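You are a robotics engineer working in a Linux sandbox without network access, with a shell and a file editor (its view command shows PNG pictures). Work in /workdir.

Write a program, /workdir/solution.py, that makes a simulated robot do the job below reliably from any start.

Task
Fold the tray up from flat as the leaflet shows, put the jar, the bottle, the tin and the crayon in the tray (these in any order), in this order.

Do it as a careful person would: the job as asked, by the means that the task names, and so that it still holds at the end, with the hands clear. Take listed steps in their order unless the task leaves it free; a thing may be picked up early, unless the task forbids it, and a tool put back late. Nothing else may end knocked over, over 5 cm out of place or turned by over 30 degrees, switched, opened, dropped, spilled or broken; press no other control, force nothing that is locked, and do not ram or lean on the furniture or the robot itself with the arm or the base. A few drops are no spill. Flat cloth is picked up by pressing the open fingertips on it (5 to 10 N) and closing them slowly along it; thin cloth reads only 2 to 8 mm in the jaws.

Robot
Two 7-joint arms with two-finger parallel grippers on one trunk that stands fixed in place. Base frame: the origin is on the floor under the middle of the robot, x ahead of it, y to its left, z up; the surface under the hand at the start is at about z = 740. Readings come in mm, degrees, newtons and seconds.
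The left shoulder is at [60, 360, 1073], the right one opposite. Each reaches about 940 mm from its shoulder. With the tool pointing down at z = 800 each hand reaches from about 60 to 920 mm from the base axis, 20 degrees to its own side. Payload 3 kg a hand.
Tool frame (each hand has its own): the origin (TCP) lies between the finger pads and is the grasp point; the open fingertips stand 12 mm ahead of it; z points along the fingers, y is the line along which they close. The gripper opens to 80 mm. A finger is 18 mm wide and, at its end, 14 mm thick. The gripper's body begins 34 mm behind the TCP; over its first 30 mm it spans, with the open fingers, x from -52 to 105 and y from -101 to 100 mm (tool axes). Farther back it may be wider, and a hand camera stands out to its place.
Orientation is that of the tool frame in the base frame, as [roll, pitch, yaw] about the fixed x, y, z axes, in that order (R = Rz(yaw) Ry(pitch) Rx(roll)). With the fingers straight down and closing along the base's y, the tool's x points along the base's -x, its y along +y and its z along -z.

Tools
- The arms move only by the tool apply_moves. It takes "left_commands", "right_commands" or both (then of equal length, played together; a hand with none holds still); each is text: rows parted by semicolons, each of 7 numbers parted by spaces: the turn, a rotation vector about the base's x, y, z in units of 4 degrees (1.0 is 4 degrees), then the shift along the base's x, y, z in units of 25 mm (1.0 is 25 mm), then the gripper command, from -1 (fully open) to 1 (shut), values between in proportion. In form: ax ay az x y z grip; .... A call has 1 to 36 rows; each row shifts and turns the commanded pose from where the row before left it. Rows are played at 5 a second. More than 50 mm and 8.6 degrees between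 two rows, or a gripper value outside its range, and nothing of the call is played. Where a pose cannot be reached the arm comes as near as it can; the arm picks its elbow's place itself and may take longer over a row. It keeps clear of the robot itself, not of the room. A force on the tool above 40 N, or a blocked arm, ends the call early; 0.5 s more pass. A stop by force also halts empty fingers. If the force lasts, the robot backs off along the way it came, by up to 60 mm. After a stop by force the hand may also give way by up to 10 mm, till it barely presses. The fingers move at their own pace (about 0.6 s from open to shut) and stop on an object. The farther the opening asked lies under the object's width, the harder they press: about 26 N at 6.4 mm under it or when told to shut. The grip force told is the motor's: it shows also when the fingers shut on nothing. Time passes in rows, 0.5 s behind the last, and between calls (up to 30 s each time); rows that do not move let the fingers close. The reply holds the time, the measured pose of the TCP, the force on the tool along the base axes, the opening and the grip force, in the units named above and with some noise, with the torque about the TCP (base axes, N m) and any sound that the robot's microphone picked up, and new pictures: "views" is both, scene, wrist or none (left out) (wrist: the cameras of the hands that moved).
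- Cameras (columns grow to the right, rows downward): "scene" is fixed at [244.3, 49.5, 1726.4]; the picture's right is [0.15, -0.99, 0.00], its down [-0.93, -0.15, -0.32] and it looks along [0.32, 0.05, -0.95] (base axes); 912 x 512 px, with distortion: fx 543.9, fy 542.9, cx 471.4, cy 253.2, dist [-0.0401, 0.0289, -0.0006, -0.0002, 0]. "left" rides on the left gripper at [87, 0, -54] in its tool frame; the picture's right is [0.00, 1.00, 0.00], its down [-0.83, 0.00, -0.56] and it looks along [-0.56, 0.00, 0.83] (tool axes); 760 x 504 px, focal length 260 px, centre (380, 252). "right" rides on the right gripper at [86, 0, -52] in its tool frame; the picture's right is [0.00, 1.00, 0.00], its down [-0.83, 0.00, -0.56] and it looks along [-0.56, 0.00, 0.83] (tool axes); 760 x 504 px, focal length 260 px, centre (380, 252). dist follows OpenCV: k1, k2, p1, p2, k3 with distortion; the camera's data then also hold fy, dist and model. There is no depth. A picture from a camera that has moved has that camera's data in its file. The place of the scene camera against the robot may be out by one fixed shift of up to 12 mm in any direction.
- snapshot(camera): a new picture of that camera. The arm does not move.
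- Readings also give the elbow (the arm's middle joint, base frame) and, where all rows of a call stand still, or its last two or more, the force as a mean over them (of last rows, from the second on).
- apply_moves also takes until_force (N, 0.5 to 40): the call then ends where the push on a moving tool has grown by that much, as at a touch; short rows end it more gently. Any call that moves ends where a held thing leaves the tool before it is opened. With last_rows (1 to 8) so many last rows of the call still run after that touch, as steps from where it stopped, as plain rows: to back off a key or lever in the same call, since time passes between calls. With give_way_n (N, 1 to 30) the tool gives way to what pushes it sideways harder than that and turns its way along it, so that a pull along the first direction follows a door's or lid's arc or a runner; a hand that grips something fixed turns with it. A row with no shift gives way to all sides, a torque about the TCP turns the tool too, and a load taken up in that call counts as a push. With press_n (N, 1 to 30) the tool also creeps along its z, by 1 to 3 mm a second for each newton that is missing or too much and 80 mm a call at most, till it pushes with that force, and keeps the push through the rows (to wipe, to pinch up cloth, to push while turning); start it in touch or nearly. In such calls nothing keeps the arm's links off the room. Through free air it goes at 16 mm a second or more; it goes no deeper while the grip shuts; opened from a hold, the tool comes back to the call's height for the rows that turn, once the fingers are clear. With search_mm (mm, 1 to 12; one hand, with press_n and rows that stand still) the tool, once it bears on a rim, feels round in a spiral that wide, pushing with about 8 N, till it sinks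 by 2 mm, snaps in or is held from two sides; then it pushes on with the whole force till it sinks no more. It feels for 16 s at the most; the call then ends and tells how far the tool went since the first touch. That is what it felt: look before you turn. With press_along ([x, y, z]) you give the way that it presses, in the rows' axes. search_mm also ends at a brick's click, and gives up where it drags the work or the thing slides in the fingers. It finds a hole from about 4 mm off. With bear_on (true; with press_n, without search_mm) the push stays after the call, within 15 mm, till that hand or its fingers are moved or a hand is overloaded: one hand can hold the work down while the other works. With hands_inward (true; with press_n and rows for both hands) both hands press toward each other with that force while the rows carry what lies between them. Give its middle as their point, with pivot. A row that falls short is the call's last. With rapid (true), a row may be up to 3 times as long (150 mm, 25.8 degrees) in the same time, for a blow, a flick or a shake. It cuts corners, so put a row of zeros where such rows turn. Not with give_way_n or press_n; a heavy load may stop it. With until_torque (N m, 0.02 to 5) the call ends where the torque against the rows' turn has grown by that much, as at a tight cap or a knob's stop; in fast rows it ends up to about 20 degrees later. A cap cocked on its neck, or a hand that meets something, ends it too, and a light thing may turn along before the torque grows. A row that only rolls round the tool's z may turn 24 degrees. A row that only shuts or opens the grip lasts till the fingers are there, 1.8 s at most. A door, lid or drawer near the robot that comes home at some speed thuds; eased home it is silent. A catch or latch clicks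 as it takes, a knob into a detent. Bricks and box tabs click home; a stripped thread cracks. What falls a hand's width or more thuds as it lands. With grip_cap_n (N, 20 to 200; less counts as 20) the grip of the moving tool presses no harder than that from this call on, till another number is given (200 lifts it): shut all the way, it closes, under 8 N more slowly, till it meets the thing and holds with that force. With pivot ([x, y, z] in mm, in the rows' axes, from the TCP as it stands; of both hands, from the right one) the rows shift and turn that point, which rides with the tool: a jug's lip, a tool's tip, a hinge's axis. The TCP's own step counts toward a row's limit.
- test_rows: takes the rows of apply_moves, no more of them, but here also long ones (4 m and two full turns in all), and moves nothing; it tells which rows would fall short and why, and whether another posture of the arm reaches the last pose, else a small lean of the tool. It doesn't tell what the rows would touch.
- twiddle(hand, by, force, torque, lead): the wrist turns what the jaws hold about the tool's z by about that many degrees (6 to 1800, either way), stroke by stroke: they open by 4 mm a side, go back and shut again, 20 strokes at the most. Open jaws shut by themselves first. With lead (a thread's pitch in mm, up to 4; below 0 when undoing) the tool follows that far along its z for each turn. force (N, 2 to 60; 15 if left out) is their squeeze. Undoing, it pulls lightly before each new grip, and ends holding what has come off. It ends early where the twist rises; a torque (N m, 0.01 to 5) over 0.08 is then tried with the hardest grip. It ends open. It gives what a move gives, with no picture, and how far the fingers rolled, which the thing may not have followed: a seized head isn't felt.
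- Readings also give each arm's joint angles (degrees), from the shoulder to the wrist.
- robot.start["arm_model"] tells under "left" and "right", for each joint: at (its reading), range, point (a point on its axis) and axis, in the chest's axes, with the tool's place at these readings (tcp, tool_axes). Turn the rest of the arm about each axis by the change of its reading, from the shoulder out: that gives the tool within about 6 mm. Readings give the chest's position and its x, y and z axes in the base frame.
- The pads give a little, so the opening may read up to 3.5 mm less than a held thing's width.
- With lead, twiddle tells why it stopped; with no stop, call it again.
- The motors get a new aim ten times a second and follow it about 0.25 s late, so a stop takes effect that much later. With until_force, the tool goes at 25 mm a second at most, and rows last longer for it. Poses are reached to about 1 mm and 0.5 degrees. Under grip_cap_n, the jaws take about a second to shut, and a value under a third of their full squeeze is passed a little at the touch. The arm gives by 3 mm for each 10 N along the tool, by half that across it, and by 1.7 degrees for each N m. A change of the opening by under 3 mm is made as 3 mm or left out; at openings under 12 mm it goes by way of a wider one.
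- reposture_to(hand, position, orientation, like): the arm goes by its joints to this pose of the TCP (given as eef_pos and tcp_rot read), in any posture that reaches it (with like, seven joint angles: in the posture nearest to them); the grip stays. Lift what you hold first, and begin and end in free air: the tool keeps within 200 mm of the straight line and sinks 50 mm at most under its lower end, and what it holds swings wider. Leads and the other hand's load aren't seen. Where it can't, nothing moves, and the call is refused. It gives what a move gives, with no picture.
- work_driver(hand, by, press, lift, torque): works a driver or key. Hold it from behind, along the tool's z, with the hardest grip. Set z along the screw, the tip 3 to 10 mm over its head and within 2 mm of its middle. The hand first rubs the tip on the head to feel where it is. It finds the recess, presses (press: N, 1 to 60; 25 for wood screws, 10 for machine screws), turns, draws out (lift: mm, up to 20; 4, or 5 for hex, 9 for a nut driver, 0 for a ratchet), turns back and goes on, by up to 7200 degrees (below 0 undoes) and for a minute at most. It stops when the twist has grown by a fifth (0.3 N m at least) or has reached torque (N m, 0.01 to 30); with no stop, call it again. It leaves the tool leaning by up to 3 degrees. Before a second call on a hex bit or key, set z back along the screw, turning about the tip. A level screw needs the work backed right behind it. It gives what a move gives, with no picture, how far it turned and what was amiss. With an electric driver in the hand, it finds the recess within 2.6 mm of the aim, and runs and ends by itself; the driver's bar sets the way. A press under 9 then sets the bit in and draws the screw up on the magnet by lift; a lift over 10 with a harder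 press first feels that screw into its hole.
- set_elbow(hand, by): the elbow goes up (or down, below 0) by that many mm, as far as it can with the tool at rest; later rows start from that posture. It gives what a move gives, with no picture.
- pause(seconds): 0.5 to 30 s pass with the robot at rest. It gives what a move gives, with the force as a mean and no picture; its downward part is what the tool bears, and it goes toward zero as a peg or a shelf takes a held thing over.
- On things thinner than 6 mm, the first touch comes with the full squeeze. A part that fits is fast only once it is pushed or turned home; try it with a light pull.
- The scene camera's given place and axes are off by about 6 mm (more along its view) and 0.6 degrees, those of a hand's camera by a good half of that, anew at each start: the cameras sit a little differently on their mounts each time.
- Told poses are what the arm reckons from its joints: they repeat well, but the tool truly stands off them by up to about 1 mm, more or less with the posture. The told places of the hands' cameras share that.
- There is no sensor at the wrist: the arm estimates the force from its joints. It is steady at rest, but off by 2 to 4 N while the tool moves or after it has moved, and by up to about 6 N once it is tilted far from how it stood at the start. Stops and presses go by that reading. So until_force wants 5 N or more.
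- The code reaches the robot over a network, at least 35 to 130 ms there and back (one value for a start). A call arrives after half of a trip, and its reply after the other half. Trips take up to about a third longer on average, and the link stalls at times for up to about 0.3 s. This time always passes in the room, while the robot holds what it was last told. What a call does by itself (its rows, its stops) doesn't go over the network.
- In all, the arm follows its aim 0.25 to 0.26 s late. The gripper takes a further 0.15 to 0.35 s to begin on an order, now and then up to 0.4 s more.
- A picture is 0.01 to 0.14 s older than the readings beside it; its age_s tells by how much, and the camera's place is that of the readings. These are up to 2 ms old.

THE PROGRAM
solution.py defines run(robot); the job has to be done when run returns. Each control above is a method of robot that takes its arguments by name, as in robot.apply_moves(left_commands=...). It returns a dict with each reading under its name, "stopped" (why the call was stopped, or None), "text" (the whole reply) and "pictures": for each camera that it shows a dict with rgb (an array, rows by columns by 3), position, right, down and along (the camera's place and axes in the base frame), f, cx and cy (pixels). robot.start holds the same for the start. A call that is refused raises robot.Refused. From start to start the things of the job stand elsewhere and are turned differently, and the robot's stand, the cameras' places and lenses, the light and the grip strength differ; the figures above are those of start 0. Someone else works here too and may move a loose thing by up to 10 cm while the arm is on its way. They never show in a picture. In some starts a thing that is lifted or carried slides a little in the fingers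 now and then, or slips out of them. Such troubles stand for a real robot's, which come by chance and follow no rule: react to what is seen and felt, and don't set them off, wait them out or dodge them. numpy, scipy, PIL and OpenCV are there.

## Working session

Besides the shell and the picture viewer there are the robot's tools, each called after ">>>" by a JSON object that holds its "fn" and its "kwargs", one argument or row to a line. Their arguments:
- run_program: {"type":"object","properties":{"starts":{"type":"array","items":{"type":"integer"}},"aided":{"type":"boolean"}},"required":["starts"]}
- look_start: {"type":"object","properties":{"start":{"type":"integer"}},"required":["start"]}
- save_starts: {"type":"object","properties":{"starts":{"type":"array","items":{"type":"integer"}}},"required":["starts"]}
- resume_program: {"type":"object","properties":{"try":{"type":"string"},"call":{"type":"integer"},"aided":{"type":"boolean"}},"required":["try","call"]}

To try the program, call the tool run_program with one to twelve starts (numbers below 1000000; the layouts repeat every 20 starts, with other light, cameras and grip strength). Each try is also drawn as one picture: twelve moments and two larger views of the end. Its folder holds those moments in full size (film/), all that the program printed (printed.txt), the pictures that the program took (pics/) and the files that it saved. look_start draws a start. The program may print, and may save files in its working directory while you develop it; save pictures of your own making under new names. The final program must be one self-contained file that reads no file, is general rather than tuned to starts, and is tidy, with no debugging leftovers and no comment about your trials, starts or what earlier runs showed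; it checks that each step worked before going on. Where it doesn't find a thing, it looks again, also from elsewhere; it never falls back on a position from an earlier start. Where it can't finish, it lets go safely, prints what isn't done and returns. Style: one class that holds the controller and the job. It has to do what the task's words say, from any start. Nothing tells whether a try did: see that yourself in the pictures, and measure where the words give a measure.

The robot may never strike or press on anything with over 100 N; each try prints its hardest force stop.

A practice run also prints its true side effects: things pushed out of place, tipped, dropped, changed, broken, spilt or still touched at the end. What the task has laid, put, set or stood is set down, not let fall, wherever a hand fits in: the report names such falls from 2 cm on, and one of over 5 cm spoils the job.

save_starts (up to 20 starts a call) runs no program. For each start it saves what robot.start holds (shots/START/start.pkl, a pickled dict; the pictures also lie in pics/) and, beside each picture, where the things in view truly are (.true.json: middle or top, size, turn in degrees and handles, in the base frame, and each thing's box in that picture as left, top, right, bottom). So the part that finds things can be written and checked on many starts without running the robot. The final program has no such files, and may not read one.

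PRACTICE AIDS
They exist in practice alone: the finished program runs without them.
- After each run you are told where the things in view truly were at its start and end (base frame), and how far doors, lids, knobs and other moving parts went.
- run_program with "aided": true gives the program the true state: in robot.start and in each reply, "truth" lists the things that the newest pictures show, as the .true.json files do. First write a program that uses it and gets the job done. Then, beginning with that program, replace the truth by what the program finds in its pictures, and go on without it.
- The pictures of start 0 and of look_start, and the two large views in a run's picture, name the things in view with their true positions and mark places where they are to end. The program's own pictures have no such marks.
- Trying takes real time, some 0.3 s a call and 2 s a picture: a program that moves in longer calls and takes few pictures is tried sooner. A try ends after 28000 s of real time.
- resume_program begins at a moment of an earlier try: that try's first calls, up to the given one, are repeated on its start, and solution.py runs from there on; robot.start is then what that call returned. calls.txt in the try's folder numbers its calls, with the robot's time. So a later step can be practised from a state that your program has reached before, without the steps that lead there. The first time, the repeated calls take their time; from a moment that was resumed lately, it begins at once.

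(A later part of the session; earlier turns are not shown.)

View /workdir/tmp/a.jpg

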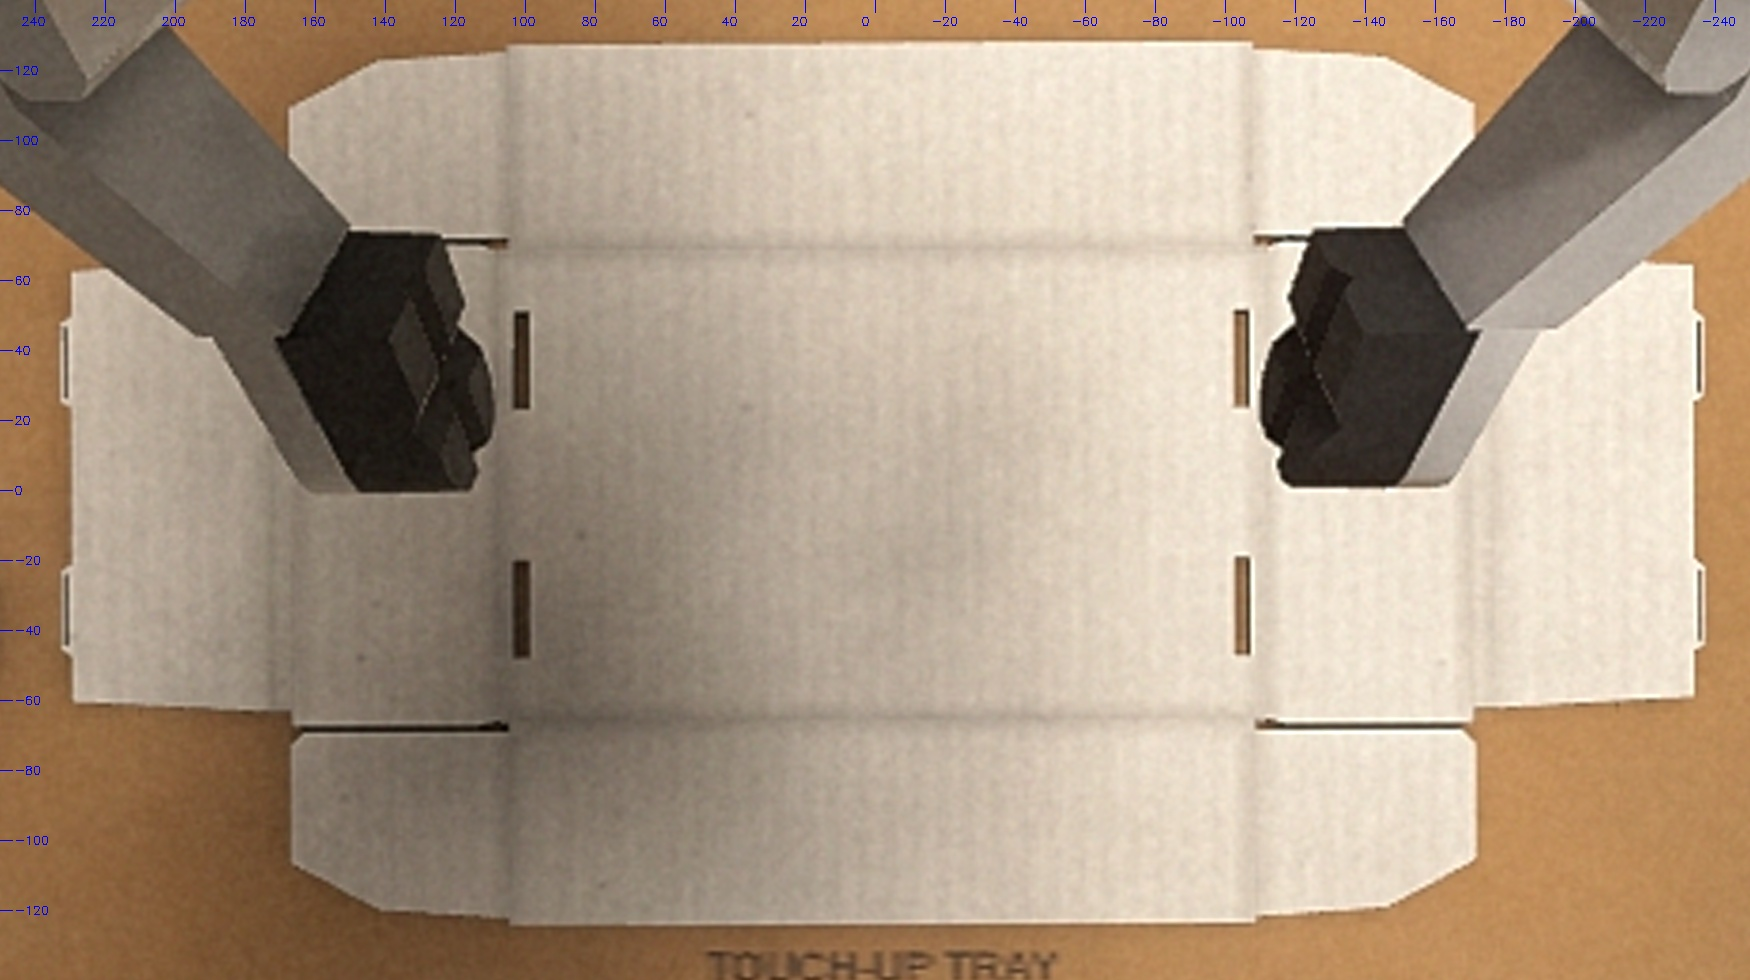

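View /workdir/tmp/b.jpg

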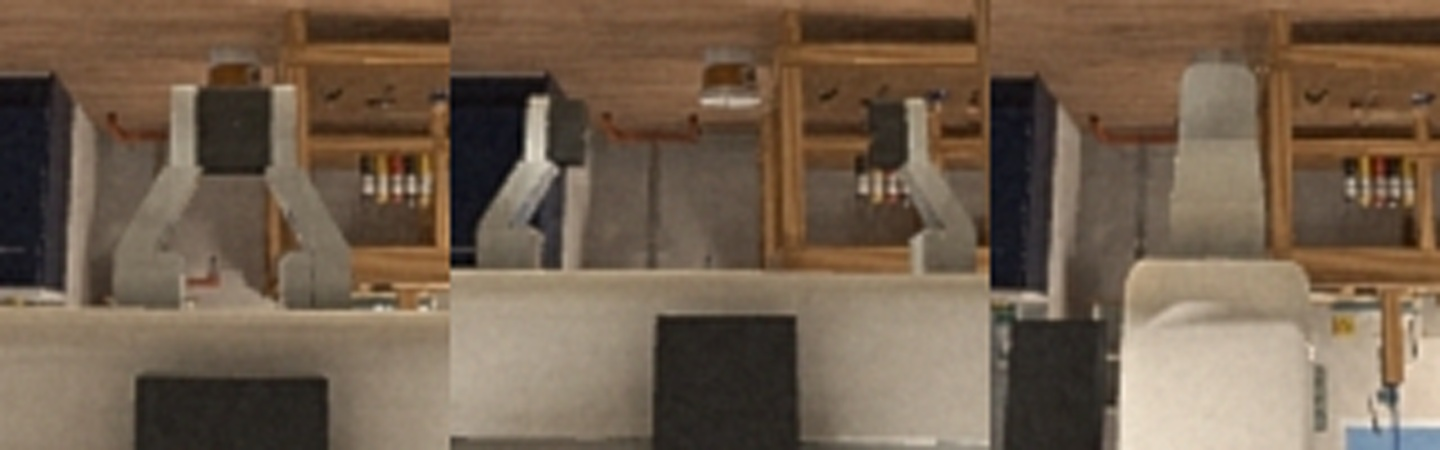

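```bash
cd /workdir; cat > dev.py <<'EOF'
import numpy as np
from scipy.spatial.transform import Rotation as Rot
np.set_printoptions(precision=1,suppress=True)
H=('left','right')
def rpy(a): return Rot.from_euler('xyz',a,degrees=True)
def rv(axis,deg): 
    a=np.array(axis,float); return Rot.from_rotvec(a/np.linalg.norm(a)*np.radians(deg))
def frame(z,y):
    z=np.array(z,float);z/=np.linalg.norm(z);y=np.array(y,float);y-=z*(y@z);y/=np.linalg.norm(y)
    return Rot.from_matrix(np.c_[np.cross(y,z),y,z])
def framex(z,x):
    z=np.array(z,float);z/=np.linalg.norm(z);x=np.array(x,float);x-=z*(x@z);x/=np.linalg.norm(x)
    return Rot.from_matrix(np.c_[x,np.cross(z,x),z])
D=frame([0,0,-1],[0,1,0])
SH={'tray front wall':'F','tray back wall':'B','tray left front ear':'LF','tray left back ear':'LB','tray right front ear':'RF','tray right back ear':'RB','tray left outer wall':'Lo','tray left wall top':'Lt','tray left inner wall':'Li','tray right outer wall':'Ro','tray right wall top':'Rt','tray right inner wall':'Ri'}
class Dev:
    def __init__(s,robot):
        s.r=robot; s.last=robot.start; s.p={}; s.R={}
        s.g={h:float(np.clip(1-s.last[h+'_opening']/40,-1,1)) for h in H}
        for h in H:
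            if s.g[h]>0.9: s.g[h]=1
            s.sync(h)
    def sync(s,h):
        s.p[h]=np.array(s.last[h+'_eef_pos'],float); s.R[h]=rpy(s.last[h+'_tcp_rot'])
    def rows(s,h,path):
        out=[];p,R=s.p[h],s.R[h]
        for q,Q,g in path:
            out.append(' '.join('%.4f'%v for v in (*np.degrees((Q*R.inv()).as_rotvec())/4,*(np.array(q)-p)/25,g))); p,R=np.array(q,float),Q
        s.p[h],s.R[h],s.g[h]=p,R,path[-1][2]
        return '; '.join(out)
    def play(s,views='none',tag='',**kw):
        T={h:kw.pop(h) for h in H if h in kw}
        n=len(next(iter(T.values())))
        for i in range(0,n,36):
            cmd={h+'_commands':s.rows(h,P[i:i+36]) for h,P in T.items()}
            s.last=s.r.apply_moves(views=views if i+36>=n else 'none',**cmd,**kw)
            if s.last['stopped']: break
        s.show(T,tag)
        if s.last['stopped'] or 'press_n' in kw:
            for h in T: s.sync(h)
        return s.last
    def show(s,T,tag=''):
        L=s.last
        for h in T:
            print(f"{tag:10s} t{L['time_s']} {h[0]} pos",np.array(L[h+'_eef_pos']),'err',np.array(L[h+'_eef_pos'])-s.p[h],'rot%.1f'%np.degrees((rpy(L[h+'_tcp_rot'])*s.R[h].inv()).magnitude()),'F',np.array(L[h+'_wrist_force']),'op',L[h+'_opening'])
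        if L['stopped']: print('    STOP',L['stopped'])
        for l in L['text'].split('\n'):
            if not l.startswith(('left','right','chest','time_s')): print('    >>',l)
        if L.get('pictures'): s.truth(L)
    def truth(s,L):
        T={t['name']:t for t in L.get('truth',[])}
        if T: print('    TRUTH',' '.join(f"{SH[n]}={T[n]['now']:.0f}" for n in SH if n in T), 'tray',[T['tray'].get(k) for k in ('centre','yaw','tilt')] if 'tray' in T else None)
        return T
    def snap(s,c='scene'): return s.truth(s.r.snapshot(camera=c))
    def line(s,h,p,R=None,g=None,n=1,frm=None):
        p0,R0=frm if frm else (s.p[h],s.R[h]); R=R0 if R is None else R; g=s.g[h] if g is None else g
        w=(R*R0.inv()).as_rotvec()
        return [(p0+(np.array(p)-p0)*k/n,Rot.from_rotvec(w*k/n)*R0,g) for k in range(1,n+1)]
    def go(s,step=30,**kw):
        n=1; T={h:(tuple(kw.pop(h))+(None,None))[:3] for h in H if h in kw}
        for h,(p,R,g) in T.items():
            n=max(n,int(np.ceil(np.linalg.norm(np.array(p)-s.p[h])/step)),int(np.ceil(np.degrees(((R if R is not None else s.R[h])*s.R[h].inv()).magnitude())/7)))
        return s.play(**{h:s.line(h,*T[h],n=n) for h in T},**kw)
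    def by(s,h,d,**kw): return s.go(**{h:(s.p[h]+np.array(d,float),)},**kw)
    def still(s,h,n=3,g=None,**kw): return s.play(**{h:[(s.p[h],s.R[h],s.g[h] if g is None else g)]*n},**kw)
EOF
cat > solution.py <<'EOF'
import sys; sys.path.insert(0,'/workdir')
from dev import *
def run(robot):
    d=Dev(robot)
    C=np.array([610,150,758.])
    RR=framex([0,0.42,-0.9],[0,-1,0])
    d.go(left=(C+[-142,60,60],D,1),right=(C+[0,-135,60],RR,1),tag='over')
    d.go(left=(C+[-142,60,20],),right=(C+[0,-135,22],),tag='near')
    d.by('right',[0,0,-15],step=2,until_force=6,tag='rtouch')
    d.still('right',5,press_n=15,press_along=[0,0,-1],bear_on=True,tag='rpress')
    d.by('left',[0,0,-15],step=1,until_force=5,tag='ltouch')
    d.still('left',3,tag='still')
    d.by('left',[0,0,0.5],tag='up');d.by('left',[0,0,0.5],tag='up');d.by('left',[0,0,0.5],tag='up');d.by('left',[0,0,0.5],tag='up')
    d.go(left=([d.p['left'][0],d.p['left'][1],758+12.5],),tag='z')
    d.by('left',[12,0,0],step=0.5,until_force=5,tag='edge')
    d.still('left',3,tag='still',views='both')
    p0=d.p['left'].copy()
    def arc(a): 
        a=np.radians(a); return p0+[60*(1-np.cos(a))+0.7,0,60*np.sin(a)]
    for a0 in range(0,90,15):
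        d.play(left=[(arc(a),D,1) for a in np.linspace(a0,a0+15,6)[1:]],tag='arc%d'%(a0+15),views='both' if a0 in(0,30,75) else 'none')
    d.by('left',[-40,0,0],tag='off',views='both')
    robot.pause(seconds=5); d.snap()
EOF
```

```text
(no output)
```

>>> {"fn": "run_program", "kwargs": {
  "starts": [0],
  "aided": true
}}

```text
start 0: the program ran to its end; ended at 37 s after 22 calls; force stops 0; side effects: touch up right side is still touched; picture: runs/003_start0/film.png
truly, at the start (base frame, mm): tray middle [610.0, 150.0, 759.0], turned -90.0 degrees; jar middle [660.0, 481.0, 784.0], turned -46.0 degrees; tray inside top [614.0, 150.0, 761.0], turned -90.0 degrees; bottle middle [771.0, -107.0, 784.0], turned 103.0 degrees; tin middle [570.0, 428.0, 770.0], turned -179.0 degrees; crayon middle [523.0, -148.0, 767.0], turned 35.0 degrees; tray left inner wall middle [610.0, 352.0, 759.0], turned to 0.0 degrees (shut 90.0, open 0.0); tray left wall top middle [610.0, 320.0, 759.0], turned to 0.0 degrees (shut 90.0, open 0.0); tray left front ear middle [516.0, 285.0, 759.0], turned to 0.0 degrees (shut 90.0, open 0.0); tray left outer wall middle [610.0, 287.0, 759.0], turned to 0.0 degrees (shut 90.0, open 0.0); tray right inner wall middle [610.0, -52.0, 759.0], turned to 0.0 degrees (shut 90.0, open 0.0); tray left back ear middle [704.0, 285.0, 759.0], turned to 0.0 degrees (shut 90.0, open 0.0); tray right wall top middle [610.0, -20.0, 759.0], turned to 0.0 degrees (shut 90.0, open 0.0); tray right outer wall middle [610.0, 12.0, 759.0], turned to 0.0 degrees (shut 90.0, open 0.0); tray right front ear middle [516.0, 15.0, 759.0], turned to 0.0 degrees (shut 90.0, open 0.0); tray front wall middle [514.0, 150.0, 759.0], turned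 to 0.0 degrees (shut 90.0, open 0.0)
truly, at the end (base frame, mm): tray middle [611.0, 150.0, 759.0], turned -90.0 degrees; jar middle [660.0, 481.0, 784.0], turned -46.0 degrees; tray inside top [615.0, 150.0, 761.0], turned -90.0 degrees; bottle middle [771.0, -107.0, 784.0], turned 103.0 degrees; tin middle [570.0, 428.0, 770.0], turned -179.0 degrees; crayon middle [523.0, -148.0, 767.0], turned 35.0 degrees; tray right outer wall middle [611.0, 13.0, 759.0], turned to -0.0 degrees (shut 90.0, open 0.0); tray right wall top middle [612.0, -19.0, 759.0], turned to 0.2 degrees (shut 90.0, open 0.0); tray right inner wall middle [612.0, -51.0, 760.0], turned to -0.0 degrees (shut 90.0, open 0.0); tray right front ear middle [517.0, 15.0, 759.0], turned to 0.0 degrees (shut 90.0, open 0.0); tray front wall middle [515.0, 150.0, 759.0], turned to 0.0 degrees (shut 90.0, open 0.0); tray right back ear middle [706.0, 16.0, 759.0], turned to 0.0 degrees (shut 90.0, open 0.0); tray left front ear middle [516.0, 285.0, 759.0], turned to -0.0 degrees (shut 90.0, open 0.0); touch-up tray board middle [635.0, 150.0, 749.0], turned -90.0 degrees; tray left outer wall middle [610.0, 288.0, 759.0], turned to 0.0 degrees (shut 90.0, open 0.0); tray back wall middle [707.0, 151.0, 759.0], turned to 0.0 degrees (shut 90.0, open 0.0)
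truly, parts that move: tray left inner wall turns from 90 (shut) to 0 (open) degrees: 0 at the start, 0 to 0 on the way, 0 at the end; tray left wall top turns from 90 (shut) to 0 (open) degrees: 0 at the start, 0 to 0 on the way, -0 at the end; tray left front ear turns from 90 (shut) to 0 (open) degrees: 0 at the start, 0 to 0 on the way, -0 at the end; tray left outer wall turns from 90 (shut) to 0 (open) degrees: 0 at the start, 0 to 0 on the way, 0 at the end; tray right inner wall turns from 90 (shut) to 0 (open) degrees: 0 at the start, 0 to 0 on the way, -0 at the end; tray left back ear turns from 90 (shut) to 0 (open) degrees: 0 at the start, 0 to 0 on the way, 0 at the end; tray right wall top turns from 90 (shut) to 0 (open) degrees: 0 at the start, 0 to 0.2 on the way, 0.2 at the end; tray right outer wall turns from 90 (shut) to 0 (open) degrees: 0 at the start, 0 to 0 on the way, -0 at the end
ed in row 11 (left hand): the force on the tool changed by as much as was asked; the commanded pose now lies on the row's line, as far along as the tool got
still      t11.8 l pos [467.1 210.3 770.5] err [0. 0. 0.] rot0.1 F [ 0.8 -1.7 -0.8] op 0.0
up         t12.6 l pos [467.1 210.3 770.5] err [ 0.   0.  -0.5] rot0.1 F [ 0.8 -1.7 -0.8] op 0.0
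up         t13.4 l pos [468.1 210.5 771.8] err [1.  0.2 0.3] rot0.1 F [ 0.2 -1.  -0.3] op 0.0
up         t14.3 l pos [467.7 210.5 771.7] err [ 0.6  0.2 -0.3] rot0.0 F [ 0.2 -1.  -0.3] op 0.0
up         t15.1 l pos [467.8 210.5 771.8] err [ 0.7  0.2 -0.7] rot0.1 F [ 0.2 -1.  -0.4] op 0.0
z          t15.9 l pos [467.4 210.6 770.4] err [ 0.3  0.3 -0.1] rot0.0 F [-0.3 -0.7 -0.3] op 0.0
edge       t19.2 l pos [472.7 210.3 770. ] err [-6.4  0.  -0.5] rot0.1 F [-2.2  0.6 -1.5] op 0.0
    STOP stopped in row 13 (left hand): the force on the tool changed by as much as was asked; the commanded pose now lies on the row's line, as far along as the tool got
    >> stopped in row 13 (left hand): the force on the tool changed by as much as was asked; the commanded pose now lies on the row's line, as far along as the tool got
still      t20.4 l pos [472.7 210.2 770. ] err [ 0.  -0.1  0. ] rot0.0 F [-2.2  0.6 -1.6] op 0.0
    TRUTH F=0 B=0 LF=-0 RF=0 RB=0 Lo=0 Ro=-0 Rt=0 Ri=-0 tray [[611.0, 150.0, 759.0], -90.0, 0]
arc15      t22.1 l pos [475.1 210.9 785.7] err [-0.3  0.6  0.2] rot0.0 F [-2.3 -1.6 -2.2] op 0.0
    TRUTH F=0 B=0 LF=-0 RF=0 RB=0 Lo=0 Ro=-0 Rt=0 Ri=-0 tray [[611.0, 150.0, 759.0], -90.0, 0]
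arc30      t23.7 l pos [482.2 210.4 800.5] err [0.8 0.1 0.5] rot0.0 F [-2.6 -1.9 -0.8] op 0.0
arc45      t25.4 l pos [491.9 210.3 813.1] err [0.9 0.  0.7] rot0.0 F [-1.5  1.1 -0.6] op 0.0
    TRUTH F=0 B=0 LF=-0 RF=0 RB=0 Lo=0 Ro=-0 Rt=0 Ri=-0 tray [[611.0, 150.0, 759.0], -90.0, 0]
arc60      t27.0 l pos [503.6 210.5 822.3] err [0.2 0.2 0.3] rot0.1 F [ 0.2 -1.4 -2.1] op 0.0
arc75      t28.6 l pos [517.8 211.  828.1] err [-0.1  0.7  0.1] rot0.1 F [-1.4  0.9  0.3] op 0.0
arc90      t30.2 l pos [533.9 210.5 830.2] err [0.5 0.2 0.2] rot0.1 F [-1.7 -1.5 -0.4] op 0.0
    TRUTH F=0 LF=-0 RF=0 RB=0 Lo=0 Lt=-0 Ro=-0 Rt=0 Ri=-0 tray [[611.0, 150.0, 759.0], -90.0, 0]
off        t31.3 l pos [493.5 210.3 830.2] err [0.1 0.  0.2] rot0.0 F [ 0.6 -2.6  0.8] op 0.0
    TRUTH F=0 B=0 LF=-0 RF=0 RB=0 Lo=0 Ro=-0 Rt=0 Ri=-0 tray [[611.0, 150.0, 759.0], -90.0, 0]
    TRUTH F=0 B=0 LF=-0 RF=0 RB=0 Lo=0 Ro=-0 Rt=0 Ri=-0 tray [[611.0, 150.0, 759.0], -90.0, 0]
```

```bash
cd /workdir; head -20 runs/003_start0/printed.txt | cut -c1-200; cat runs/003_start0/calls.txt | tr '\n' ';'; ls runs/003_start0/pics | tr '\n' ' '
```

```text
over       t3.6 l pos [467.6 210.1 817.9] err [-0.4  0.1 -0.1] rot0.1 F [-2.  -1.6  0.4] op 0.0
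over       t3.6 r pos [609.8  14.9 817.8] err [-0.2 -0.1 -0.2] rot0.2 F [1.4 0.8 2.7] op 0.0
near       t4.6 l pos [468.  210.1 777.8] err [ 0.   0.1 -0.2] rot0.1 F [ 0.2  0.8 -0.4] op 0.0
near       t4.6 r pos [609.4  14.7 779.8] err [-0.6 -0.3 -0.2] rot0.2 F [-0.3  0.7  4.3] op 0.0
rtouch     t6.2 r pos [609.7  14.8 775.8] err [-0.3 -0.2 10.8] rot0.3 F [ 0.7 -0.4  5.4] op 0.0
    STOP stopped in row 5 (right hand): the force on the tool changed by as much as was asked; the commanded pose now lies on the row's line, as far along as the tool got
    >> stopped in row 5 (right hand): the force on the tool changed by as much as was asked; the commanded pose now lies on the row's line, as far along as the tool got
rpress     t7.8 r pos [610.   14.9 775.6] err [ 0.3  0.1 -0.2] rot0.1 F [-2.9 -1.9 14.9] op 0.0
ltouch     t10.6 l pos [467.1 210.3 770.5] err [-0.9  0.3  7.5] rot0.1 F [ 0.8 -1.7 -0.7] op 0.0
    STOP stopped in row 11 (left hand): the force on the tool changed by as much as was asked; the commanded pose now lies on the row's line, as far along as the tool got
    >> stopped in row 11 (left hand): the force on the tool changed by as much as was asked; the commanded pose now lies on the row's line, as far along as the tool got
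still      t11.8 l pos [467.1 210.3 770.5] err [0. 0. 0.] rot0.1 F [ 0.8 -1.7 -0.8] op 0.0
up         t12.6 l pos [467.1 210.3 770.5] err [ 0.   0.  -0.5] rot0.1 F [ 0.8 -1.7 -0.8] op 0.0
up         t13.4 l pos [468.1 210.5 771.8] err [1.  0.2 0.3] rot0.1 F [ 0.2 -1.  -0.3] op 0.0
up         t14.3 l pos [467.7 210.5 771.7] err [ 0.6  0.2 -0.3] rot0.0 F [ 0.2 -1.  -0.3] op 0.0
up         t15.1 l pos [467.8 210.5 771.8] err [ 0.7  0.2 -0.7] rot0.1 F [ 0.2 -1.  -0.4] op 0.0
z          t15.9 l pos [467.4 210.6 770.4] err [ 0.3  0.3 -0.1] rot0.0 F [-0.3 -0.7 -0.3] op 0.0
edge       t19.2 l pos [472.7 210.3 770. ] err [-6.4  0.  -0.5] rot0.1 F [-2.2  0.6 -1.5] op 0.0
    STOP stopped in row 13 (left hand): the force on the tool changed by as much as was asked; the commanded pose now lies on the row's line, as far along as the tool got
    >> stopped in row 13 (left hand): the force on the tool changed by as much as was asked; the commanded pose now lies on the row's line, as far along as the tool got
1 3.6 s apply_moves;2 4.6 s apply_moves;3 6.2 s apply_moves;4 7.8 s apply_moves;5 10.6 s apply_moves;6 11.8 s apply_moves;7 12.6 s apply_moves;8 13.4 s apply_moves;9 14.3 s apply_moves;10 15.1 s apply_moves;11 15.9 s apply_moves;12 19.2 s apply_moves;13 20.4 s apply_moves;14 22.1 s apply_moves;15 23.7 s apply_moves;16 25.4 s apply_moves;17 27.0 s apply_moves;18 28.6 s apply_moves;19 30.2 s apply_moves;20 31.3 s apply_moves;21 36.9 s pause;22 37.0 s snapshot;000_left.json 000_left.png 000_right.json 000_right.png 000_scene.json 000_scene.png 016_left.json 016_left.png 016_scene.json 016_scene.png 017_left.json 017_left.png 017_scene.json 017_scene.png 019_left.json 019_left.png 019_scene.json 019_scene.png 022_left.json 022_left.png 022_scene.json 022_scene.png 023_left.json 023_left.png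 023_scene.json 023_scene.png 026_scene.json 026_scene.png 
```

View /workdir/runs/003_start0/film.png

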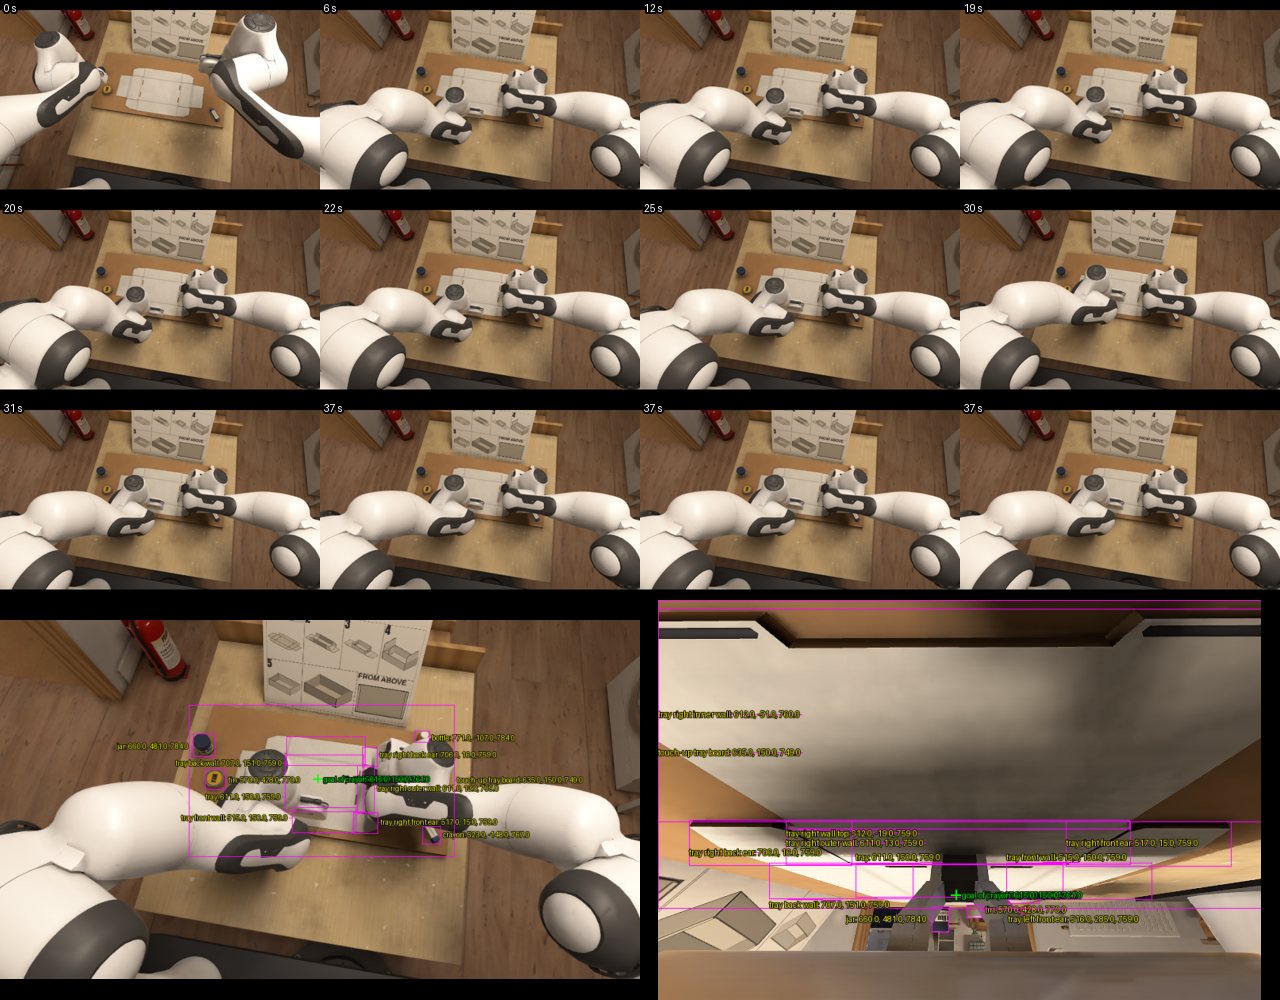

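```bash
cd /workdir; sed -i "s/if L\['stopped'\]: print('    STOP',L\['stopped'\])/if L['stopped']: print('    STOP',L['stopped'][:110])/; s/('left','right','chest','time_s'))/('left','right','chest','time_s','stopped'))/" dev.py
cat > solution.py <<'EOF'
import sys; sys.path.insert(0,'/workdir')
from dev import *
def run(robot):
    d=Dev(robot)
    C=np.array([610,150,758.])
    RR=framex([0,0.42,-0.9],[0,1,0])
    RR=frame([0,0.3,-0.95],[0,1,0])
    RR=framex([0,0.25,-0.97],[0,-1,0])
    d.go(left=(C+[-142,60,60],D,1),right=(C+[0,-135,60],RR,1),tag='over')
    d.go(left=(C+[-142,60,20],),right=(C+[0,-135,22],),tag='near')
    d.by('right',[0,0,-15],step=2,until_force=6,tag='rtouch')
    d.still('right',5,press_n=20,press_along=[0,0,-1],bear_on=True,tag='rpress')
    d.go(left=([470,210,758+12.8],),tag='z')
    for k in range(7):
        d.by('left',[1,0,0],tag='step')
    d.snap()
    p0=d.p['left'].copy()
    def arc(a): 
        a=np.radians(a); return p0+[60*(1-np.cos(a)),0,60*np.sin(a)]
    for a0 in range(0,90,15):
        d.play(left=[(arc(a),D,1) for a in np.linspace(a0,a0+15,6)[1:]],tag='arc%d'%(a0+15),views='scene' if a0 in(0,30,75) else 'none')
    d.by('left',[-40,0,0],tag='off',views='scene')
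    robot.pause(seconds=5); d.snap()
EOF
```

```text
(no output)
```

>>> {"fn": "run_program", "kwargs": {
  "starts": [0],
  "aided": true
}}

```text
start 0: the program ran to its end; ended at 31 s after 22 calls; force stops 0; side effects: touch up right side is still touched; picture: runs/004_start0/film.png
truly, at the start (base frame, mm): tray middle [610.0, 150.0, 759.0], turned -90.0 degrees; jar middle [660.0, 481.0, 784.0], turned -46.0 degrees; tray inside top [614.0, 150.0, 761.0], turned -90.0 degrees; bottle middle [771.0, -107.0, 784.0], turned 103.0 degrees; tin middle [570.0, 428.0, 770.0], turned -179.0 degrees; crayon middle [523.0, -148.0, 767.0], turned 35.0 degrees; tray left inner wall middle [610.0, 352.0, 759.0], turned to 0.0 degrees (shut 90.0, open 0.0); tray left wall top middle [610.0, 320.0, 759.0], turned to 0.0 degrees (shut 90.0, open 0.0); tray left front ear middle [516.0, 285.0, 759.0], turned to 0.0 degrees (shut 90.0, open 0.0); tray left outer wall middle [610.0, 287.0, 759.0], turned to 0.0 degrees (shut 90.0, open 0.0); tray right inner wall middle [610.0, -52.0, 759.0], turned to 0.0 degrees (shut 90.0, open 0.0); tray left back ear middle [704.0, 285.0, 759.0], turned to 0.0 degrees (shut 90.0, open 0.0); tray right wall top middle [610.0, -20.0, 759.0], turned to 0.0 degrees (shut 90.0, open 0.0); tray right outer wall middle [610.0, 12.0, 759.0], turned to 0.0 degrees (shut 90.0, open 0.0); tray right front ear middle [516.0, 15.0, 759.0], turned to 0.0 degrees (shut 90.0, open 0.0); tray front wall middle [514.0, 150.0, 759.0], turned to 0.0 degrees (shut 90.0, open 0.0)
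truly, at the end (base frame, mm): tray middle [611.0, 151.0, 759.0], turned -90.0 degrees; jar middle [660.0, 481.0, 784.0], turned -46.0 degrees; tray inside top [615.0, 151.0, 761.0], turned -90.0 degrees; bottle middle [771.0, -107.0, 784.0], turned 103.0 degrees; tin middle [570.0, 428.0, 770.0], turned -179.0 degrees; tray right outer wall middle [612.0, 13.0, 759.0], turned to -0.0 degrees (shut 90.0, open 0.0); tray right wall top middle [612.0, -19.0, 759.0], turned to 0.4 degrees (shut 90.0, open 0.0); tray right inner wall middle [612.0, -51.0, 760.0], turned to -0.0 degrees (shut 90.0, open 0.0); tray front wall middle [515.0, 150.0, 759.0], turned to 0.0 degrees (shut 90.0, open 0.0); tray right front ear middle [517.0, 16.0, 759.0], turned to 0.0 degrees (shut 90.0, open 0.0); tray right back ear middle [706.0, 16.0, 759.0], turned to 0.0 degrees (shut 90.0, open 0.0); tray left front ear middle [516.0, 285.0, 759.0], turned to -0.0 degrees (shut 90.0, open 0.0); touch-up tray board middle [635.0, 150.0, 749.0], turned -90.0 degrees; tray left outer wall middle [610.0, 288.0, 759.0], turned to -0.0 degrees (shut 90.0, open 0.0); tray back wall middle [707.0, 151.0, 759.0], turned to 0.0 degrees (shut 90.0, open 0.0); tray left wall top middle [610.0, 321.0, 759.0], turned to 0.0 degrees (shut 90.0, open 0.0)
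truly, parts that move: tray left inner wall turns from 90 (shut) to 0 (open) degrees: 0 at the start, 0 to 0 on the way, 0 at the end; tray left wall top turns from 90 (shut) to 0 (open) degrees: 0 at the start, 0 to 0 on the way, 0 at the end; tray left front ear turns from 90 (shut) to 0 (open) degrees: 0 at the start, 0 to 0 on the way, -0 at the end; tray left outer wall turns from 90 (shut) to 0 (open) degrees: 0 at the start, 0 to 0 on the way, -0 at the end; tray right inner wall turns from 90 (shut) to 0 (open) degrees: 0 at the start, 0 to 0 on the way, -0 at the end; tray left back ear turns from 90 (shut) to 0 (open) degrees: 0 at the start, 0 to 0 on the way, 0 at the end; tray right wall top turns from 90 (shut) to 0 (open) degrees: 0 at the start, 0 to 0.4 on the way, 0.4 at the end; tray right outer wall turns from 90 (shut) to 0 (open) degrees: 0 at the start, 0 to 0 on the way, -0 at the end
4 208.8 777.4] err [-0.6 -1.2 -0.6] rot0.1 F [-0.1 -0.1  0.6] op 0.0
near       t4.2 r pos [610.3  15.7 780.1] err [0.3 0.7 0.1] rot0.2 F [1.9 0.1 2.4] op 0.0
rtouch     t5.8 r pos [610.2  15.4 775.2] err [ 0.2  0.4 10.2] rot0.2 F [ 1.2 -1.1  4.1] op 0.0
    STOP stopped in row 5 (right hand): the force on the tool changed by as much as was asked; the commanded pose now l
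rpress     t7.4 r pos [610.5  15.9 774.6] err [ 0.3  0.5 -0.6] rot0.2 F [-3.6 -4.7 20.6] op 0.0
z          t8.2 l pos [469.3 209.6 770.8] err [-0.7 -0.4  0. ] rot0.1 F [-1.2 -1.   0.6] op 0.0
step       t9.0 l pos [469.6 208.7 771.1] err [-1.4 -1.3  0.3] rot0.1 F [-0.5 -1.2  0. ] op 0.0
step       t9.9 l pos [471.5 209.  770.5] err [-0.5 -1.  -0.3] rot0.1 F [-1.5 -2.  -0.7] op 0.0
step       t10.7 l pos [472.1 209.  770.8] err [-0.9 -1.   0. ] rot0.0 F [-1.2 -2.3  0.4] op 0.0
step       t11.5 l pos [472.8 209.3 771.1] err [-1.2 -0.7  0.3] rot0.0 F [-1.4 -2.4  0.9] op 0.0
step       t12.3 l pos [474.1 209.4 770.9] err [-0.9 -0.6  0.1] rot0.1 F [-0.7 -1.9  0.6] op 0.0
step       t13.2 l pos [474.9 209.5 771.1] err [-1.1 -0.5  0.3] rot0.1 F [-0.5 -1.9  0.9] op 0.0
step       t14.0 l pos [476.  209.1 771. ] err [-1.  -0.9  0.2] rot0.1 F [-1.4 -1.8 -0.2] op 0.0
    TRUTH F=0 B=0 LF=-0 RF=0 RB=0 Lo=-0 Ro=-0 Rt=0 Ri=-0 tray [[611.0, 151.0, 759.0], -90.0, 0]
arc15      t15.7 l pos [478.1 209.6 786.7] err [-0.9 -0.4  0.4] rot0.0 F [-2.4 -0.7 -1.6] op 0.0
    TRUTH F=0 B=0 LF=-0 RF=0 RB=0 Lo=-0 Ro=-0 Rt=0 Ri=-0 tray [[611.0, 151.0, 759.0], -90.0, 0]
arc30      t17.4 l pos [484.5 209.7 801.1] err [-0.5 -0.3  0.3] rot0.0 F [-1.8 -1.  -2.6] op 0.0
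arc45      t19.0 l pos [493.5 209.3 813.7] err [-1.1 -0.7  0.5] rot0.0 F [-0.6  1.6 -1.3] op 0.0
    TRUTH F=0 B=0 LF=-0 RF=0 RB=0 Lo=-0 Ro=-0 Rt=0 Ri=-0 tray [[611.0, 151.0, 759.0], -90.0, 0]
arc60      t20.6 l pos [505.9 209.1 822.8] err [-1.1 -0.9  0. ] rot0.1 F [ 0.3 -1.  -0.6] op 0.0
arc75      t22.3 l pos [520.5 208.9 828.7] err [-1.  -1.1 -0.1] rot0.1 F [-0.6 -1.2 -0.6] op 0.0
arc90      t24.1 l pos [535.9 208.9 830.6] err [-1.1 -1.1 -0.2] rot0.1 F [-1.6 -2.1  0.7] op 0.0
    TRUTH F=0 LF=-0 RF=0 RB=0 Lo=-0 Lt=0 Ro=-0 Rt=0 Ri=-0 tray [[611.0, 151.0, 759.0], -90.0, 0]
off        t25.3 l pos [495.9 209.4 830.7] err [-1.1 -0.6 -0.1] rot0.1 F [-0.4 -0.2 -2. ] op 0.0
    TRUTH F=0 B=0 LF=-0 RF=0 RB=0 Lo=-0 Ro=-0 Rt=0 Ri=-0 tray [[611.0, 151.0, 759.0], -90.0, 0]
    TRUTH F=0 B=0 LF=-0 RF=0 RB=0 Lo=-0 Ro=-0 Rt=0 Ri=-0 tray [[611.0, 151.0, 759.0], -90.0, 0]
```

```bash
cd /workdir; cat > solution.py <<'EOF'
import sys; sys.path.insert(0,'/workdir')
from dev import *
def run(robot):
    d=Dev(robot)
    d.p['left']=np.array([477,210,770.8])
    for k in range(6):
        r=d.by('left',[1,0,0],tag='step')
        if r['left_wrist_force'][0]<-6: break
    d.snap()
    p0=d.p['left'].copy()
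    def arc(a): 
        a=np.radians(a); return p0+[60*(1-np.cos(a)),0,60*np.sin(a)]
    for a0 in range(0,90,15):
        d.play(left=[(arc(a),d.R['left'],1) for a in np.linspace(a0,a0+15,6)[1:]],tag='arc%d'%(a0+15),views='scene' if a0 in(0,30,75) else 'none')
    d.by('left',[-40,0,0],tag='off',views='scene')
    robot.pause(seconds=5); d.snap()
EOF
```

```text
(no output)
```

>>> {"fn": "resume_program", "kwargs": {
  "try": "004_start0",
  "call": 12,
  "aided": true
}}

```text
start 0: the program ran to its end; ended at 36 s after 16 calls; force stops 0; side effects: touch up right side is still touched; picture: runs/005_start0/film.png
truly, at the start (base frame, mm): tray middle [610.0, 150.0, 759.0], turned -90.0 degrees; jar middle [660.0, 481.0, 784.0], turned -46.0 degrees; tray inside top [614.0, 150.0, 761.0], turned -90.0 degrees; bottle middle [771.0, -107.0, 784.0], turned 103.0 degrees; tin middle [570.0, 428.0, 770.0], turned -179.0 degrees; crayon middle [523.0, -148.0, 767.0], turned 35.0 degrees; tray left inner wall middle [610.0, 352.0, 759.0], turned to 0.0 degrees (shut 90.0, open 0.0); tray left wall top middle [610.0, 320.0, 759.0], turned to 0.0 degrees (shut 90.0, open 0.0); tray left front ear middle [516.0, 285.0, 759.0], turned to 0.0 degrees (shut 90.0, open 0.0); tray left outer wall middle [610.0, 287.0, 759.0], turned to 0.0 degrees (shut 90.0, open 0.0); tray right inner wall middle [610.0, -52.0, 759.0], turned to 0.0 degrees (shut 90.0, open 0.0); tray left back ear middle [704.0, 285.0, 759.0], turned to 0.0 degrees (shut 90.0, open 0.0); tray right wall top middle [610.0, -20.0, 759.0], turned to 0.0 degrees (shut 90.0, open 0.0); tray right outer wall middle [610.0, 12.0, 759.0], turned to 0.0 degrees (shut 90.0, open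 0.0); tray right front ear middle [516.0, 15.0, 759.0], turned to 0.0 degrees (shut 90.0, open 0.0); tray front wall middle [514.0, 150.0, 759.0], turned to 0.0 degrees (shut 90.0, open 0.0)
truly, at the end (base frame, mm): tray middle [615.0, 151.0, 760.0], turned -91.0 degrees; jar middle [660.0, 481.0, 784.0], turned -46.0 degrees; tray inside top [619.0, 151.0, 761.0], turned -91.0 degrees; bottle middle [771.0, -107.0, 784.0], turned 103.0 degrees; tin middle [570.0, 428.0, 770.0], turned -179.0 degrees; tray right outer wall middle [612.0, 13.0, 759.0], turned to -0.0 degrees (shut 90.0, open 0.0); tray right wall top middle [612.0, -19.0, 759.0], turned to 0.4 degrees (shut 90.0, open 0.0); tray right inner wall middle [611.0, -51.0, 760.0], turned to -0.0 degrees (shut 90.0, open 0.0); tray front wall middle [519.0, 153.0, 760.0], turned to 1.2 degrees (shut 90.0, open 0.0); tray right front ear middle [518.0, 18.0, 761.0], turned to 0.9 degrees (shut 90.0, open 0.0); tray right back ear middle [707.0, 15.0, 760.0], turned to 0.9 degrees (shut 90.0, open 0.0); tray left front ear middle [523.0, 287.0, 760.0], turned to -0.0 degrees (shut 90.0, open 0.0); touch-up tray board middle [635.0, 150.0, 749.0], turned -90.0 degrees; tray left outer wall middle [618.0, 288.0, 760.0], turned to -0.1 degrees (shut 90.0, open 0.0); tray back wall middle [711.0, 149.0, 760.0], turned to 0.0 degrees (shut 90.0, open 0.0); tray left wall top middle [618.0, 321.0, 760.0], turned to 0.0 degrees (shut 90.0, open 0.0)
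truly, parts that move: tray left inner wall turns from 90 (shut) to 0 (open) degrees: 0 at the start, 0 to 0 on the way, 0 at the end; tray left wall top turns from 90 (shut) to 0 (open) degrees: 0 at the start, 0 to 0 on the way, 0 at the end; tray left front ear turns from 90 (shut) to 0 (open) degrees: 0 at the start, 0 to 0 on the way, -0 at the end; tray left outer wall turns from 90 (shut) to 0 (open) degrees: 0 at the start, -0.1 to 0 on the way, -0.1 at the end; tray right inner wall turns from 90 (shut) to 0 (open) degrees: 0 at the start, 0 to 0 on the way, -0 at the end; tray left back ear turns from 90 (shut) to 0 (open) degrees: 0 at the start, 0 to 0 on the way, 0 at the end; tray right wall top turns from 90 (shut) to 0 (open) degrees: 0 at the start, 0 to 0.4 on the way, 0.4 at the end; tray right outer wall turns from 90 (shut) to 0 (open) degrees: 0 at the start, 0 to 4.5 on the way, -0 at the end
step       t14.8 l pos [476.8 209.3 771.1] err [-1.2 -0.7  0.3] rot0.0 F [-1.9 -1.6 -0.2] op 0.0
step       t15.6 l pos [477.7 209.4 771. ] err [-1.3 -0.6  0.2] rot0.0 F [-2.4 -1.4 -0.6] op 0.0
step       t16.4 l pos [478.1 209.  771. ] err [-1.9 -1.   0.2] rot0.1 F [-4.  -0.8 -0.7] op 0.0
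step       t17.2 l pos [479.4 209.5 770.9] err [-1.6 -0.5  0.1] rot0.0 F [-4.6  0.3 -1.2] op 0.0
step       t18.1 l pos [480.4 210.  771.1] err [-1.6  0.   0.3] rot0.1 F [-5.   1.  -0.8] op 0.0
step       t18.9 l pos [480.7 209.7 770.7] err [-2.3 -0.3 -0.1] rot0.1 F [-5.4  1.9 -0.8] op 0.0
    TRUTH F=0 B=0 LF=0 RF=0 RB=0 Lo=0 Ro=-0 Rt=0 Ri=-0 tray [[614.0, 151.0, 760.0], -91.0, 0]
arc15      t20.6 l pos [482.8 209.5 784.9] err [-2.2 -0.5 -1.4] rot0.2 F [-2.5  0.5 -1.2] op 0.0
    TRUTH F=2 B=0 LF=0 RF=4 RB=4 Lo=-0 Ro=4 Rt=0 Ri=-0 tray [[615.0, 151.0, 768.0], -91.0, 4]
arc30      t22.3 l pos [490.7 208.7 800.4] err [-0.3 -1.3 -0.4] rot0.1 F [-0.9 -1.1 -1.1] op 0.0
arc45      t24.1 l pos [499.8 208.9 813.1] err [-0.8 -1.1 -0.1] rot0.0 F [-1.  -2.3  0.2] op 0.0
    TRUTH F=1 B=0 LF=-0 RF=1 RB=1 Lo=-0 Ro=-0 Rt=0 Ri=-0 tray [[615.0, 151.0, 760.0], -91.0, 0]
arc60      t25.9 l pos [512.8 209.3 822.9] err [-0.2 -0.7  0.1] rot0.0 F [-1.5  0.3 -0.3] op 0.0
arc75      t27.5 l pos [526.4 208.9 828.5] err [-1.1 -1.1 -0.3] rot0.0 F [-1.4 -1.7 -0.3] op 0.0
arc90      t29.1 l pos [541.6 209.2 830.5] err [-1.4 -0.8 -0.3] rot0.0 F [-0.2 -0.4  0.2] op 0.0
    TRUTH F=1 LF=-0 RF=1 RB=1 Lo=-0 Lt=0 Ro=-0 Rt=0 Ri=-0 tray [[615.0, 151.0, 760.0], -91.0, 0]
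off        t30.2 l pos [501.8 208.7 831.4] err [-1.2 -1.3  0.6] rot0.2 F [ 0.1 -2.2 -0.6] op 0.0
    TRUTH F=1 B=0 LF=-0 RF=1 RB=1 Lo=-0 Ro=-0 Rt=0 Ri=-0 tray [[615.0, 151.0, 760.0], -91.0, 0]
    TRUTH F=1 B=0 LF=-0 RF=1 RB=1 Lo=-0 Ro=-0 Rt=0 Ri=-0 tray [[615.0, 151.0, 760.0], -91.0, 0]
```

```bash
cd /workdir; cat > solution.py <<'EOF'
import sys; sys.path.insert(0,'/workdir')
from dev import *
def run(robot):
    d=Dev(robot)
    C=np.array([610,150,758.])
    d.go(left=(C+[-145,150,160],D,1),right=(C+[25,-200,200],rv([0,0,1],-90)*D,-1),tag='over')
    RR=framex([-0.1,0,-1],[1,0,0])
    d.go(left=(C+[-142,70,60],D,1),right=(C+[30,-45,60],RR,-1),tag='over')
    d.go(left=(C+[-142,70,20],),right=(C+[30,-45,22],),tag='near')
    d.by('right',[0,0,-15],step=2,until_force=8,tag='rtouch')
    d.still('right',5,press_n=25,press_along=[0,0,-1],bear_on=True,tag='rpress')
    d.go(left=([470,220,758+12.8],),tag='z')
    d.go(left=([479,220,758+12.8],),step=3,tag='edge')
    d.snap()
    p0=d.p['left'].copy()
    def arc(a): 
        a=np.radians(a); return p0+[60*(1-np.cos(a)),0,60*np.sin(a)]
    for a0 in range(0,90,15):
        d.play(left=[(arc(a),d.R['left'],1) for a in np.linspace(a0,a0+15,6)[1:]],tag='arc%d'%(a0+15),views='scene')
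    d.by('left',[-60,0,0],tag='off',views='scene')
    robot.pause(seconds=5); d.snap()
EOF
```

```text
(no output)
```

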